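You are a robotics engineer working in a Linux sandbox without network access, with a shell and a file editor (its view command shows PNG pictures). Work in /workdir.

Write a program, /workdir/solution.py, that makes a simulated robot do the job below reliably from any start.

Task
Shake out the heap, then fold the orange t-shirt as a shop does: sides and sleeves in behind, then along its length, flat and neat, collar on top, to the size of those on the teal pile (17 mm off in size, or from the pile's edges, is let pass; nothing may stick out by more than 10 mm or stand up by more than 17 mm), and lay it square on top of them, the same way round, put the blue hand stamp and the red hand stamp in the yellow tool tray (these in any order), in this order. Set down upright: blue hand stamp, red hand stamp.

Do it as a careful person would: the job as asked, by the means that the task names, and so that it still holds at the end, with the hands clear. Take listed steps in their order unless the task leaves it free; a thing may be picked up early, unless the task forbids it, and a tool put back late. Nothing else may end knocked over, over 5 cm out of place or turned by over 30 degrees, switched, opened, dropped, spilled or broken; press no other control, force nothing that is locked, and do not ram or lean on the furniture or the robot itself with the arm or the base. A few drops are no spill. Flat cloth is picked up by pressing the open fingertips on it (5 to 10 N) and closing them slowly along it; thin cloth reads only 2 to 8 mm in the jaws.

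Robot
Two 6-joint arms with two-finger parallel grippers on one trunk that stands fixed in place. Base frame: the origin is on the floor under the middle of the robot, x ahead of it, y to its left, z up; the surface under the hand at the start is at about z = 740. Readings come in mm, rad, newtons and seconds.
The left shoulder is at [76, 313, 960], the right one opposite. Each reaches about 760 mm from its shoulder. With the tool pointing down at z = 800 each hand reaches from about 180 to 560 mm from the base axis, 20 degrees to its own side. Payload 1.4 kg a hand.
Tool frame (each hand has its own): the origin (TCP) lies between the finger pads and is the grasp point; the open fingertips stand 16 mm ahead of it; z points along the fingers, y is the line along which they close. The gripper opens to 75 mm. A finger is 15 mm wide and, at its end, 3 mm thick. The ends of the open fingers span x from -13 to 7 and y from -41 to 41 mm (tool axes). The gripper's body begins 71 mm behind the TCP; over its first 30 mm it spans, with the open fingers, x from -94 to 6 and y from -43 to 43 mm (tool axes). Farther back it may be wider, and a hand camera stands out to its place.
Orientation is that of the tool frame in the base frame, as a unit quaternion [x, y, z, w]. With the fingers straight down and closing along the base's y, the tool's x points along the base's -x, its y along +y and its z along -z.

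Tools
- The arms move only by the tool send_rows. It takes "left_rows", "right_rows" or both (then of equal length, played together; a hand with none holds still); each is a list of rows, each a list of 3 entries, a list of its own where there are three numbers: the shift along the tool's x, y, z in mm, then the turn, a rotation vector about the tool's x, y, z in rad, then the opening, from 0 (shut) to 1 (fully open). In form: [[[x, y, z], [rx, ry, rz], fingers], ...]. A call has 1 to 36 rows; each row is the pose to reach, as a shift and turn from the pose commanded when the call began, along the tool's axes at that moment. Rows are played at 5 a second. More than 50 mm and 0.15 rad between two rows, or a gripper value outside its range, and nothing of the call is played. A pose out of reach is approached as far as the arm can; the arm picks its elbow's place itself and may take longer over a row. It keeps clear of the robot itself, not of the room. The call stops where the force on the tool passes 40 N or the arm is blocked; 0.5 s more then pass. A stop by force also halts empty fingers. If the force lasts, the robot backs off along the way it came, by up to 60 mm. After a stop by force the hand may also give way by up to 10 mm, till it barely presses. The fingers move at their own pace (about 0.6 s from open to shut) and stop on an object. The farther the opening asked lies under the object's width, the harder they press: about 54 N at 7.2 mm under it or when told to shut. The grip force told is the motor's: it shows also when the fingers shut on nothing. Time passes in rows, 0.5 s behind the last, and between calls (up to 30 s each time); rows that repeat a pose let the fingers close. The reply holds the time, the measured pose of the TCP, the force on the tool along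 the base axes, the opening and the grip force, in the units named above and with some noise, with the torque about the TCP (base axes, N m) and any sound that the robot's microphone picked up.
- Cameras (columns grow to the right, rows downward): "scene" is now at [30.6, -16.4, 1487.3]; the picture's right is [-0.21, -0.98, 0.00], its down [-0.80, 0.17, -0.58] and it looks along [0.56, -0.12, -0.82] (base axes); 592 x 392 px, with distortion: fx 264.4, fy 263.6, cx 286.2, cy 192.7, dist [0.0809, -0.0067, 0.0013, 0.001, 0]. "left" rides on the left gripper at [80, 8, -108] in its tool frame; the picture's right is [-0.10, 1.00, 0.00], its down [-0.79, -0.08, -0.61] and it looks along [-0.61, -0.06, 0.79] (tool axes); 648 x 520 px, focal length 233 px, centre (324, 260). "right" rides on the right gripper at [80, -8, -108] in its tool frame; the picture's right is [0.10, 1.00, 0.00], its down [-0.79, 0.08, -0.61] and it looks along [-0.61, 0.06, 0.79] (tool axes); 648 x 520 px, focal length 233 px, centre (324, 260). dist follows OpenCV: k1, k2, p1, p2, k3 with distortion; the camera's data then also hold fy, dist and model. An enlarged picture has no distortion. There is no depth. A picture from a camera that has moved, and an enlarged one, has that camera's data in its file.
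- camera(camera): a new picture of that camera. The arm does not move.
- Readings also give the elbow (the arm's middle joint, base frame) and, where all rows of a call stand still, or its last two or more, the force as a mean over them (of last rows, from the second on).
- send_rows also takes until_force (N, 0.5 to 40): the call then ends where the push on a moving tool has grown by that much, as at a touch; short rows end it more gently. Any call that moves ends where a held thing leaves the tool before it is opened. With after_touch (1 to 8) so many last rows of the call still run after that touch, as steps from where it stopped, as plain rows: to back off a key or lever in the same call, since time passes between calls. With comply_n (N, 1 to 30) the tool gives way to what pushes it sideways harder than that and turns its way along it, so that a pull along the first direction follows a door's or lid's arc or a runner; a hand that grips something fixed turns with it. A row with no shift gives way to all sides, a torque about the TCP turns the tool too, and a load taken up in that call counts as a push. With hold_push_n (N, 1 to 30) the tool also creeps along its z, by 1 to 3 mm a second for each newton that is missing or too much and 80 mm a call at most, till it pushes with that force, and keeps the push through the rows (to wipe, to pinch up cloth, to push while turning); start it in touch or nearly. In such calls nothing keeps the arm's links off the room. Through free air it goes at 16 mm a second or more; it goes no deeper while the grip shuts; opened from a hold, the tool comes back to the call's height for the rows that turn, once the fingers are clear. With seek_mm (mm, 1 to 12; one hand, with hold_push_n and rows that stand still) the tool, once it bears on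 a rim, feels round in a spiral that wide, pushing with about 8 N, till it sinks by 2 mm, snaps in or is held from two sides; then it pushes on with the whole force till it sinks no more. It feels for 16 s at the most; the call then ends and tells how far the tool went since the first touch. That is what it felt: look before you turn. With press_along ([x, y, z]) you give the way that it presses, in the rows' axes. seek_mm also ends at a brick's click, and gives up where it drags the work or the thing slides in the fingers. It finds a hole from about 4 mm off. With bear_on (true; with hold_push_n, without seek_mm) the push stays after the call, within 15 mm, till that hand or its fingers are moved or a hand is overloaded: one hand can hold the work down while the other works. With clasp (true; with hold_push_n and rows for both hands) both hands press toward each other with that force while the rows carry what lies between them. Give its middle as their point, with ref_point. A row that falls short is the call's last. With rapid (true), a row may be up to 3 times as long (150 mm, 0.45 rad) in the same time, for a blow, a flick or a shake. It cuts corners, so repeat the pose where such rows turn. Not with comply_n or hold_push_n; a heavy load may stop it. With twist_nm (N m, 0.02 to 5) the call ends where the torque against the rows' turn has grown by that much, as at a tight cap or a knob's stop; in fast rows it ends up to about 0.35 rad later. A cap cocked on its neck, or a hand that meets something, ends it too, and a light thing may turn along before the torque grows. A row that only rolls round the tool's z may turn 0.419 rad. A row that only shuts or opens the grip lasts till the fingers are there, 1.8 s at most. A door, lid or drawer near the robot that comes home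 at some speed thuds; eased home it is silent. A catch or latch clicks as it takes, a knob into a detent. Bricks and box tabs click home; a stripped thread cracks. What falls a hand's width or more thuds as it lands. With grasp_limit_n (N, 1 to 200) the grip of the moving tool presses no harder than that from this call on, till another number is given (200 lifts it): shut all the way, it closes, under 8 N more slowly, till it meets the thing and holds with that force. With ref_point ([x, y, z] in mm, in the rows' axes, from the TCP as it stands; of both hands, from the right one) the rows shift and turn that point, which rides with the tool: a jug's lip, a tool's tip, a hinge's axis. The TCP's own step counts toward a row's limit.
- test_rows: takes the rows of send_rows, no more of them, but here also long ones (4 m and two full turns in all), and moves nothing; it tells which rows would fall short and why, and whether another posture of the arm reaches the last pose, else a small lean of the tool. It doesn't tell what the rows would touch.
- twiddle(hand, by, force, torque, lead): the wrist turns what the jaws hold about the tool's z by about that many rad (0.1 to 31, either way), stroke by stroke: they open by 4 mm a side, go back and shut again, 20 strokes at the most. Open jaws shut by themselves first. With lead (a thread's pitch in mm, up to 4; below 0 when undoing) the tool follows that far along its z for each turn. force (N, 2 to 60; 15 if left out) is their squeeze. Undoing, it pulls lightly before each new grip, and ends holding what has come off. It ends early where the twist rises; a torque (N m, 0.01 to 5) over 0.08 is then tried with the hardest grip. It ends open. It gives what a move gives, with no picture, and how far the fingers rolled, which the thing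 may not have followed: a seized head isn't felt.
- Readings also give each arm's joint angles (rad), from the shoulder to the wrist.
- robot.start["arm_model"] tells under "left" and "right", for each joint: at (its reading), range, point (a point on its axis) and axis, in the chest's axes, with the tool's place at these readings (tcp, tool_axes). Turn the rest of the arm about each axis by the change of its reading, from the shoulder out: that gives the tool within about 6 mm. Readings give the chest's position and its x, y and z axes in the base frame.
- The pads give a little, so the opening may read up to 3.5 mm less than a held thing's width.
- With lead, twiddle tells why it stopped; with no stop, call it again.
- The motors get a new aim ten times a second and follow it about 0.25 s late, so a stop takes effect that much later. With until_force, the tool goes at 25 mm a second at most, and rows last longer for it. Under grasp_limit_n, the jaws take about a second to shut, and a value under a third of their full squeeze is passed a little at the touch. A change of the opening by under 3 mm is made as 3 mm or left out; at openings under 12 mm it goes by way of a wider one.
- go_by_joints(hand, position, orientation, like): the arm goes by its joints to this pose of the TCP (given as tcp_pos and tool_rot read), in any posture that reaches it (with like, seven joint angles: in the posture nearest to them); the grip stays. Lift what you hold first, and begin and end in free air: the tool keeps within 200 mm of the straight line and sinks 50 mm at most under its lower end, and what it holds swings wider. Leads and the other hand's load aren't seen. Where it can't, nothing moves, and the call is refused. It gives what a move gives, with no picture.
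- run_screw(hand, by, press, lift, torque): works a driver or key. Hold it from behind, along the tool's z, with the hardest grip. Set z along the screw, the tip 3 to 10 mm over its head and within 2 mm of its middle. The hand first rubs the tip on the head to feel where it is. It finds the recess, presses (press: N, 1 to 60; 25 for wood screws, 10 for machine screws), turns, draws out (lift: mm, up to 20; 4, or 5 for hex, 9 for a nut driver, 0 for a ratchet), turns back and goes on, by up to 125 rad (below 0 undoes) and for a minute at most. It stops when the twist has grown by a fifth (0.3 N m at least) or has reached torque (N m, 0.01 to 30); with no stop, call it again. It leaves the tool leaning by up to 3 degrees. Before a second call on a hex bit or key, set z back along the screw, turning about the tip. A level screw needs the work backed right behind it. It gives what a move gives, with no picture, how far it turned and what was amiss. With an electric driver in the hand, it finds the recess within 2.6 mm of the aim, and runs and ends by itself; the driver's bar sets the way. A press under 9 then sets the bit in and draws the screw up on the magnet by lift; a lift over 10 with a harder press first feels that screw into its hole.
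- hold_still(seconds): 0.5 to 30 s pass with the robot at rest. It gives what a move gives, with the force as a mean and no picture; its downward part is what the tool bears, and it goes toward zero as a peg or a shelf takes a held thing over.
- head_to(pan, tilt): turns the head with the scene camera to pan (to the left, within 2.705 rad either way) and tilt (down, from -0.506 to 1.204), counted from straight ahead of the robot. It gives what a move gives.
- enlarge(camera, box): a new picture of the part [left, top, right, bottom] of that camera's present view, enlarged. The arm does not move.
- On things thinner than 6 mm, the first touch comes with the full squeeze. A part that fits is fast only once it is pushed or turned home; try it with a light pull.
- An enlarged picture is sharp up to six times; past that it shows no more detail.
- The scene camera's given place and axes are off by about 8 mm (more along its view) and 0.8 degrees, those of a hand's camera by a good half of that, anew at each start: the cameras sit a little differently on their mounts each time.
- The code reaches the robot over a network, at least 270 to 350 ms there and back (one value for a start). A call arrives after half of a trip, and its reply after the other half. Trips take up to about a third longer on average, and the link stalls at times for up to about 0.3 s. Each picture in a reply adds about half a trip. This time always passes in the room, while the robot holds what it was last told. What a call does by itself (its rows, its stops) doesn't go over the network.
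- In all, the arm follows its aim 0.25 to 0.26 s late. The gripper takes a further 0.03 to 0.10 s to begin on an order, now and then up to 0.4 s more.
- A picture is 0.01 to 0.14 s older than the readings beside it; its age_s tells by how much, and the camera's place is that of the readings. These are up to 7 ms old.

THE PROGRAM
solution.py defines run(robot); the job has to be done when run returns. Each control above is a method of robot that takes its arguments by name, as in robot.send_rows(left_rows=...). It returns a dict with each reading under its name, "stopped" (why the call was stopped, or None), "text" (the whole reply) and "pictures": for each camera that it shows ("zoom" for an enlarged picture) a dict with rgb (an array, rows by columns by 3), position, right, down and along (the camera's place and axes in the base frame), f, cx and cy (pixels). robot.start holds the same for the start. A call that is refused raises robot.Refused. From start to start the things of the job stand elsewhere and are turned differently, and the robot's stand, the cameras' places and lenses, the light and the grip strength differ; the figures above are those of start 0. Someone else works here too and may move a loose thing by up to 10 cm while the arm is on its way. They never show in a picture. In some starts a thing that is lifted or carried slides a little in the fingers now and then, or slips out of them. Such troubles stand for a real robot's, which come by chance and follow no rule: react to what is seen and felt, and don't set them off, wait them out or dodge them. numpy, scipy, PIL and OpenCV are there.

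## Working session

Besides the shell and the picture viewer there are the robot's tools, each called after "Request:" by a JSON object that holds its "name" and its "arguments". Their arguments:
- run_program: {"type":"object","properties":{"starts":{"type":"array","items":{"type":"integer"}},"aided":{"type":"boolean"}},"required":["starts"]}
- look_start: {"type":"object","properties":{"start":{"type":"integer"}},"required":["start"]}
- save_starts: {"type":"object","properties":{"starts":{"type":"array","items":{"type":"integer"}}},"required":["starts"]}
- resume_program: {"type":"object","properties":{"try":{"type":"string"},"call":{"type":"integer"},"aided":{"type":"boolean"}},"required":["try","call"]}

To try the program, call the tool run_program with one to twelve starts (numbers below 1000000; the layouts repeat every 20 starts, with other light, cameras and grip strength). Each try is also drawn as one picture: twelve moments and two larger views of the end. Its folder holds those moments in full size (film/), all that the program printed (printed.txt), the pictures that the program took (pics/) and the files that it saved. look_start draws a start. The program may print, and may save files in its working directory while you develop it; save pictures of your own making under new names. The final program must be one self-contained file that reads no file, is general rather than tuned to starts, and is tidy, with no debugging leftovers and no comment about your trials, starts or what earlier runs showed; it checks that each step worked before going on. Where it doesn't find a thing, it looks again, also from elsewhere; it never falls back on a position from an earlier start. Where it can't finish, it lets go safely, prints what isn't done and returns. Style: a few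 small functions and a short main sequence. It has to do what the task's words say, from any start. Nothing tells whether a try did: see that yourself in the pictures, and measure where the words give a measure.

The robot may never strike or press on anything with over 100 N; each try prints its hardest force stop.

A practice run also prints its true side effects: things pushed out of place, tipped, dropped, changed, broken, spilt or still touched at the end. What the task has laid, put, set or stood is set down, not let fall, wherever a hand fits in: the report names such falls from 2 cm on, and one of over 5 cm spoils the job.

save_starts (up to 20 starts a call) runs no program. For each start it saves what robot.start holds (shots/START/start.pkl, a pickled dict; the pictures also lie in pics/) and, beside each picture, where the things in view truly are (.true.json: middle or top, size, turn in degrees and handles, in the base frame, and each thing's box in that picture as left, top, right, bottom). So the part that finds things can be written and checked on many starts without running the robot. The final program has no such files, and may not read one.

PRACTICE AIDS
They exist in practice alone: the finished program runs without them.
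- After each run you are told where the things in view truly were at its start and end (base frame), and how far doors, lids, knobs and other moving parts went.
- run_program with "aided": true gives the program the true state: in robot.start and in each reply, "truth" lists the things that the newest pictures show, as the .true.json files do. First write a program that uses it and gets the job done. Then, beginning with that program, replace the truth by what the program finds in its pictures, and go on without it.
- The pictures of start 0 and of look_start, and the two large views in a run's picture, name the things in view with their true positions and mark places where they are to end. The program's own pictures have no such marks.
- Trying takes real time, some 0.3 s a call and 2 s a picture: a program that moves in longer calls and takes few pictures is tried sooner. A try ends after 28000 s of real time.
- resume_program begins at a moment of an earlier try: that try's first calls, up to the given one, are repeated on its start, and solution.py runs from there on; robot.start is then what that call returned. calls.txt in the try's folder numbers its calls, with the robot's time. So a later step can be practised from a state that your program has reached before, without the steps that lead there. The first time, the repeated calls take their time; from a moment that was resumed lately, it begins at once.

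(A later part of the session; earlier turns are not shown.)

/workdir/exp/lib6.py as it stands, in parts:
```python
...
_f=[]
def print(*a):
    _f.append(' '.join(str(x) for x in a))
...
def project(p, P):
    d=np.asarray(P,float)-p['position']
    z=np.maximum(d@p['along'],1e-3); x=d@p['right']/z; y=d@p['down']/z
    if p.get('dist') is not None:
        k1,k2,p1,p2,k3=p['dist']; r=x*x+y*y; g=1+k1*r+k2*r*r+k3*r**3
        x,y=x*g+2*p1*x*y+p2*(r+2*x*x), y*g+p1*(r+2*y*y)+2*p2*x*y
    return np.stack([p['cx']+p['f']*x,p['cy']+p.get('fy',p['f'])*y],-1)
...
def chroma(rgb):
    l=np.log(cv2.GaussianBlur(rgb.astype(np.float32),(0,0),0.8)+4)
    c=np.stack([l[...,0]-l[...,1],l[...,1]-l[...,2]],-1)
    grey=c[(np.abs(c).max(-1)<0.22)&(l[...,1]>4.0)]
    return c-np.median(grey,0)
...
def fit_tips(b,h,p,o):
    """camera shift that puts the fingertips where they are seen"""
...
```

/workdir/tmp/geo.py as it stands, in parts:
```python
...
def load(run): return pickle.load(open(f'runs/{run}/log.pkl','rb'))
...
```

View /workdir/tmp/s.png

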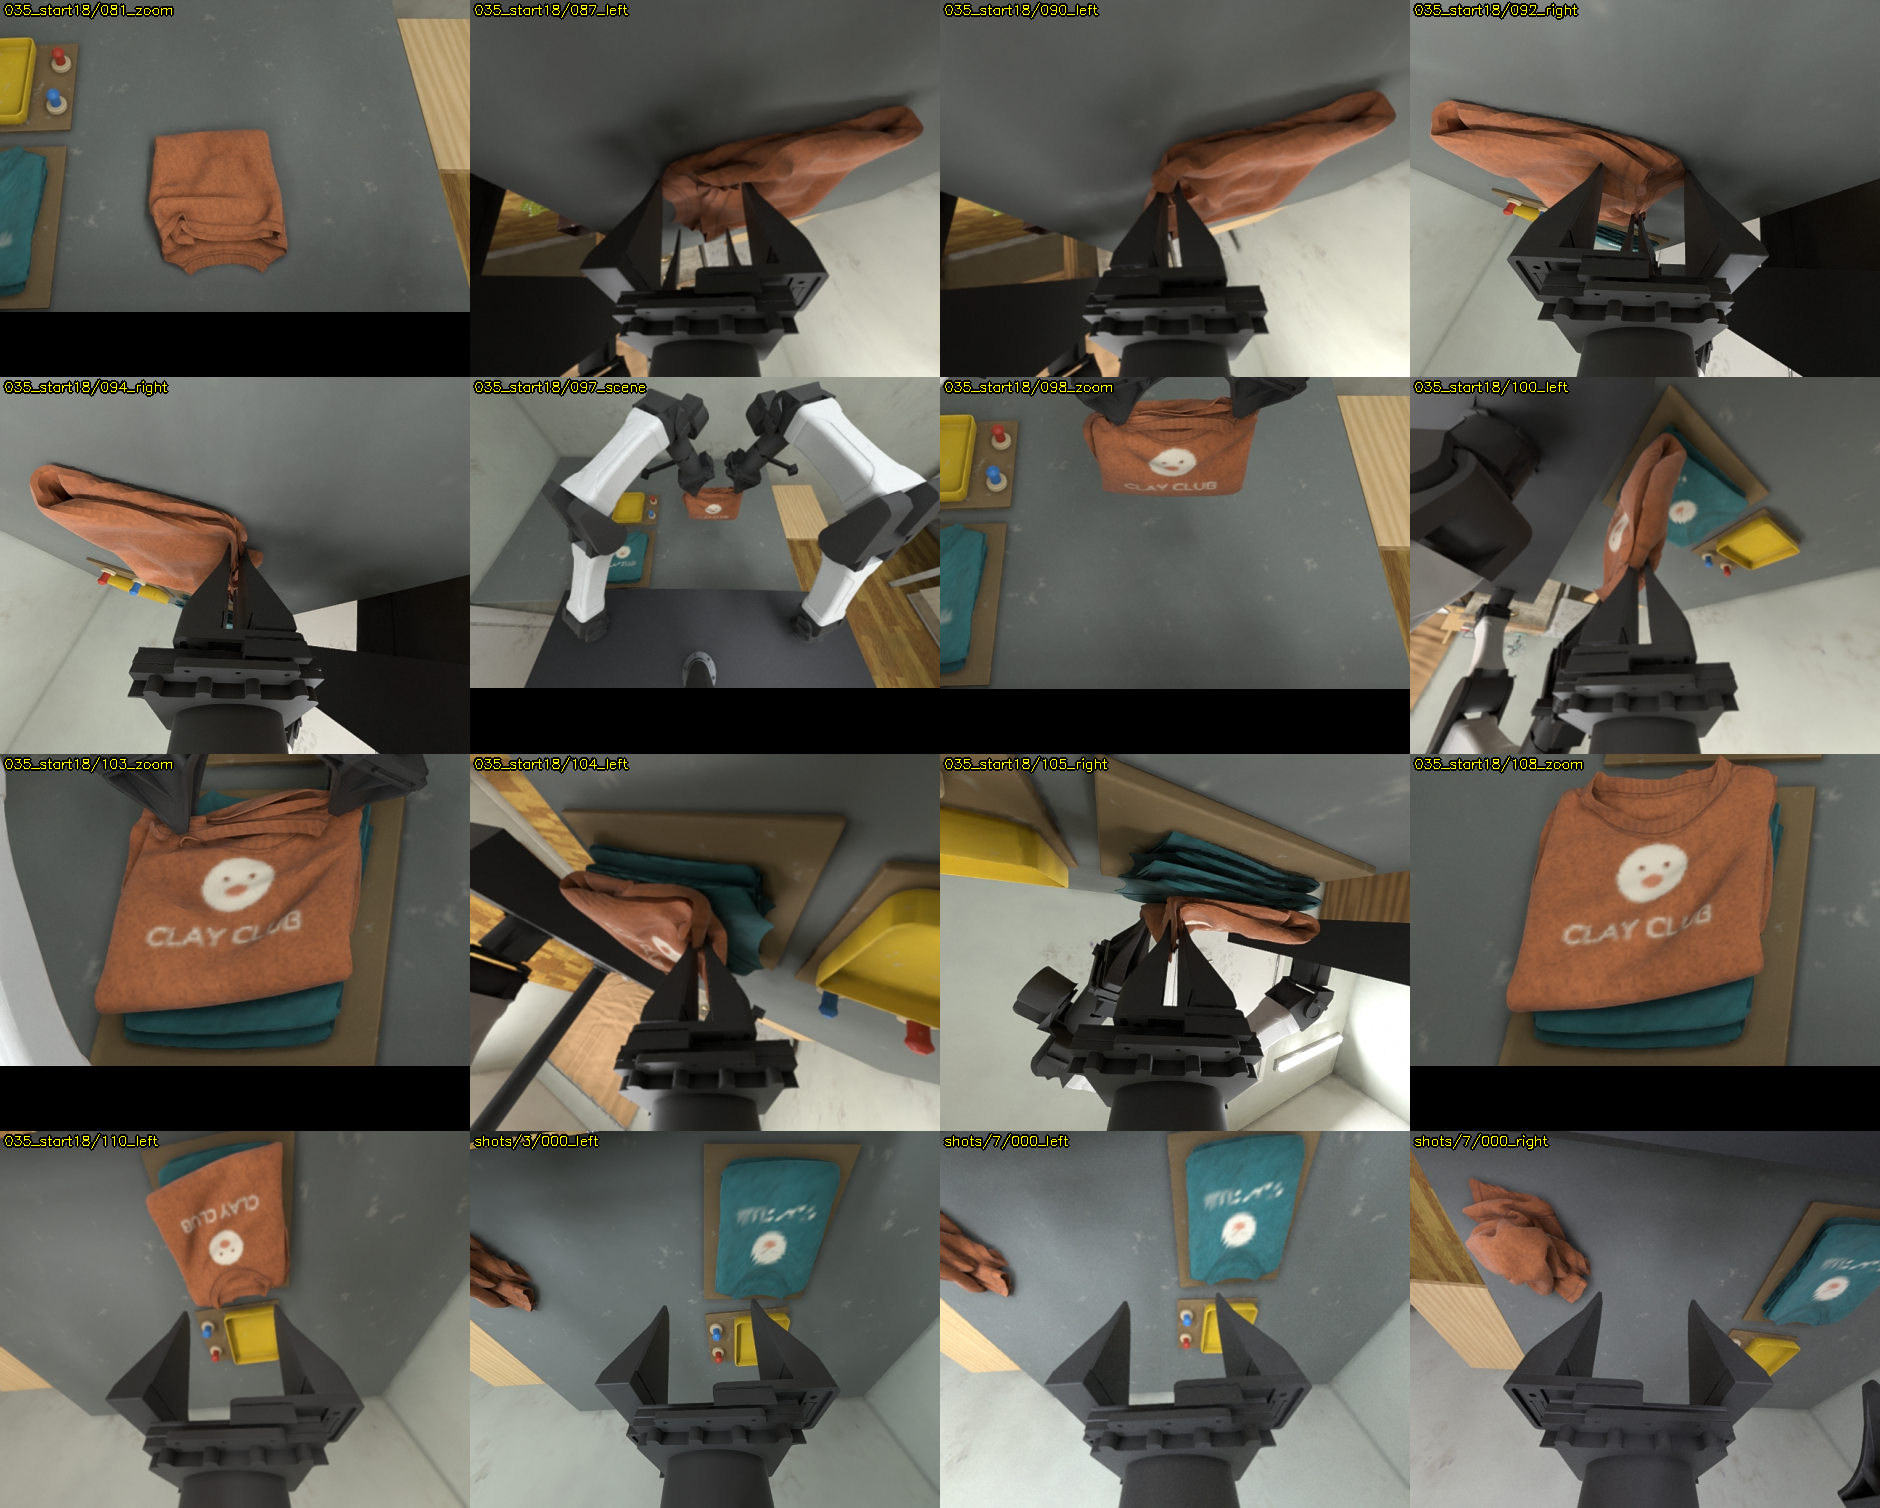

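```bash
cd /workdir; cat > tmp/col.py <<'E'
import sys,pickle,json,numpy as np,cv2
sys.path.insert(0,'exp'); import lib6 as L
np.set_printoptions(precision=2,suppress=True,linewidth=200)
out=[]
for i in range(20):
    s=pickle.load(open(f'shots/{i}/start.pkl','rb')); p=s['pictures']['scene']; T=json.load(open(f'shots/{i}/pics/000_scene.true.json'))['things']
    c=L.chroma(p['rgb']); row=[]
    for nm,key in (('blue',lambda c:-c[...,1]-c[...,0]),('red',lambda c:c[...,0]-c[...,1]),('teal',None),('tray',None)):
        t=[t for t in T if nm in t['name']]
        if not t: row.append('-'); continue
        t=t[0]; u,v=L.project(p,np.array(t.get('centre',t.get('top')))+([-60,0,10] if nm=='teal' else 0)).astype(int); w=c[v-8:v+9,u-8:u+9].reshape(-1,2)
        row.append(str(w[key(w).argmax()] if key else np.median(w,0)))
    print(i,*row,end='  ')
    for h in ('left','right'):
        L._f.clear(); d=L.fit_tips(None,h,s['pictures'][h],s); print(d.round(1),L._f[0][9:].replace('array',''),end=' ')
    print()
    for h in ('left','right'):
        q=dict(s['pictures'][h]); R=L.Rot.from_quat(s[h+'_tool_rot']); q['position']=q['position']+R.apply(L.fit_tips(None,h,q,s))
        im=cv2.resize(q['rgb'][190:290,240:420,::-1],None,fx=2,fy=2)
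        for sg in (-1,1):
            uv=L.project(q,np.array(s[h+'_tcp_pos'])+R.apply([4,sg*38.5,16])); cv2.circle(im,tuple(((uv-[240,190])*2).astype(int).tolist()),2,(0,0,255),-1)
        out.append(im)
cv2.imwrite('tmp/o.png',np.vstack([np.hstack(out[i:i+5]) for i in range(0,40,5)]))
E
python3 tmp/col.py
```

```text
0 [-0.53 -0.43] [0.83 0.15] [-0.52 -0.07] [0.19 1.28]  [-0.5  3.3 -0.2] eft [([-4.63, -0.05]), ([-1.98, -0.49])] [-3.7 -1.6 -2.7] ight [([-0.59, -4.87]), ([ 4.54, -3.92])] 
1 [-0.47 -0.42] [0.87 0.21] [-0.47 -0.05] [0.19 1.31]  [-5.2 -3.7 -4.3] eft [([  5.79, -15.62]), ([0.45, 1.56])] [ 2.5 -3.9  2.2] ight [([-1.39,  3.69]), ([8.59, 3.59])] 
2 [-0.53 -0.43] [0.95 0.26] [-0.53 -0.05] [0.2 1.3]  [-1.   1.3 -0.7] eft [([-3.2 , -0.96]), ([ 0.44, -1.28])] [-5.6 -2.6 -4.1] ight [([  2.9 , -15.44]), ([3.29, 2.09])] 
3 [-0.46 -0.43] [0.87 0.21] [-0.55 -0.06] [ 0.   -0.05]  [-0.3 -5.6 -0.6] eft [([3.78, 0.37]), ([ 7.29, -2.47])] [-0.2  0.4 -0.2] ight [([-2.21, -0.11]), ([ 1.4, -0.4])] 
4 [-0.45 -0.4 ] [0.78 0.16] [-0.55 -0.07] [0.19 1.27]  [-7.  -0.4 -5.4] eft [([ -8.97, -15.57]), ([ 8.32, -2.02])] [-1.9 -1.4 -1.3] ight [([-0.53, -2.46]), ([ 3.73, -1.95])] 
5 [-0.53 -0.45] [0.9  0.19] [-0.52 -0.06] [0.2  1.32]  [-0.2 -0.9 -0.3] eft [([-0.14, -0.55]), ([ 1.85, -0.28])] [-5.3 -1.7 -3.9] ight [([  3.2, -15.2]), ([1.23, 2.41])] 
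6 [-0.52 -0.45] [0.82 0.15] [-0.52 -0.07] [0.2  1.34]  [-1.4  0.4 -1.1] eft [([-2.47, -1.36]), ([ 1.4 , -2.16])] [-2.4  3.5 -2.1] ight [([-2.2 , -3.33]), ([-4.21, -3.68])] 
7 [-0.52 -0.41] [0.9  0.23] [-0.57 -0.05] [0.17 0.9 ]  [-3.4  2.9 -2.4] eft [([-4.61, -3.49]), ([-1.92, -4.34])] [-3.3 -0.2 -2.5] ight [([-1.15, -4.24]), ([ 2.2 , -4.04])] 
8 [-0.45 -0.42] [0.77 0.15] [-0.42 -0.04] [0.19 1.37]  [-1.9 -1.  -1.5] eft [([ 0.41, -2.38]), ([ 1.24, -2.66])] [2.4 3.9 1.5] ight [([-3.48,  2.63]), ([-4.82,  2.36])] 
9 [-0.49 -0.38] [0.8  0.19] [-0.54 -0.04] [0.17 1.02]  [-2.9 -4.8 -2.6] eft [([-1.3 , -2.96]), ([10.2, -5.6])] [-1.4 -1.2 -1. ] ight [([ 1.76, -1.52]), ([ 0.97, -1.59])] 
10 [-0.49 -0.41] [0.82 0.17] [-0.54 -0.06] [0.2 1.3]  [-4.   0.5 -3.1] eft [([-3.73, -4.4 ]), ([ 1.93, -5.6 ])] [ 2.2 -0.2  1.7] ight [([-0.43,  2.72]), ([0.39, 2.8 ])] 
11 [-0.49 -0.42] [0.86 0.2 ] [-0.43 -0.04] [0.19 1.3 ]  [-6.8 -8.1 -5.9] eft [([  6.74, -15.41]), ([ 8.01, -3.73])] [ 1.6 -3.9  1.5] ight [([4.13, 2.57]), ([3.22, 2.44])] 
12 [-0.44 -0.41] [0.79 0.18] [-0.52 -0.06] [0.19 1.35]  [-1.6 -3.  -1.4] eft [([-0.36, -2.2 ]), ([ 5.93, -2.45])] [ 1.5 -0.8  1.2] ight [([-0.66,  1.76]), ([1.95, 2.09])] 
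13 [-0.45 -0.41] [0.8 0.2] [-0.52 -0.06] [0.19 1.33]  [-0.6 -4.5 -0.8] eft [([ 3.57, -1.05]), ([ 5.25, -1.46])] [-1.  -0.8 -0.7] ight [([-2.14, -1.69]), ([ 3.84, -0.74])] 
14 [-0.53 -0.44] [0.95 0.28] [-0.55 -0.05] [0.2  1.32]  [-0.9 -2.1 -0.9] eft [([ 0.14, -1.31]), ([ 3.85, -1.56])] [-1.8 -1.8 -1.2] ight [([-0.57, -2.48]), ([ 4.45, -1.54])] 
15 [-0.55 -0.43] [0.85 0.18] [-0.5  -0.03] [0.19 1.31]  [-8.8  3.5 -6.5] eft [([ -8.08, -15.88]), ([-0.54, -5.39])] [5.1 1.6 3.8] ight [([-2.95,  6.86]), ([-1.25,  5.57])] 
16 [-0.5  -0.42] [0.83 0.18] [-0.47 -0.04] [0.18 1.2 ]  [ 2.2 -4.3  1.3] eft [([3.03, 2.76]), ([5.99, 1.62])] [-1.6  4.9 -1.6] ight [([-5.89, -2.5 ]), ([-3.58, -2.77])] 
17 [-0.45 -0.42] [0.86 0.24] [-0.54 -0.06] [0.12 0.59]  [-2.8 -4.3 -2.5] eft [([-5.29,  0.15]), ([13.33, -8.29])] [ 1.7 -1.6  1.4] ight [([-0.02,  1.79]), ([2.87, 2.92])] 
18 [-0.46 -0.41] [0.81 0.18] [-0.44 -0.04] [0.19 1.34]  [3.8 4.9 3.3] eft [([-5.4 ,  5.39]), ([-3.69,  5.49])] [-2.6  1.  -2. ] ight [([-2.5 , -3.49]), ([ 1.11, -3.17])] 
19 [-0.49 -0.43] [0.8  0.15] [-0.55 -0.06] [0.19 1.3 ]  [3.3 1.3 2.6] eft [([-1.94,  4.91]), ([0.06, 3.66])] [-4.9 -0.7 -3.7] ight [([-3.38, -6.77]), ([ 5.76, -5.46])] 
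```

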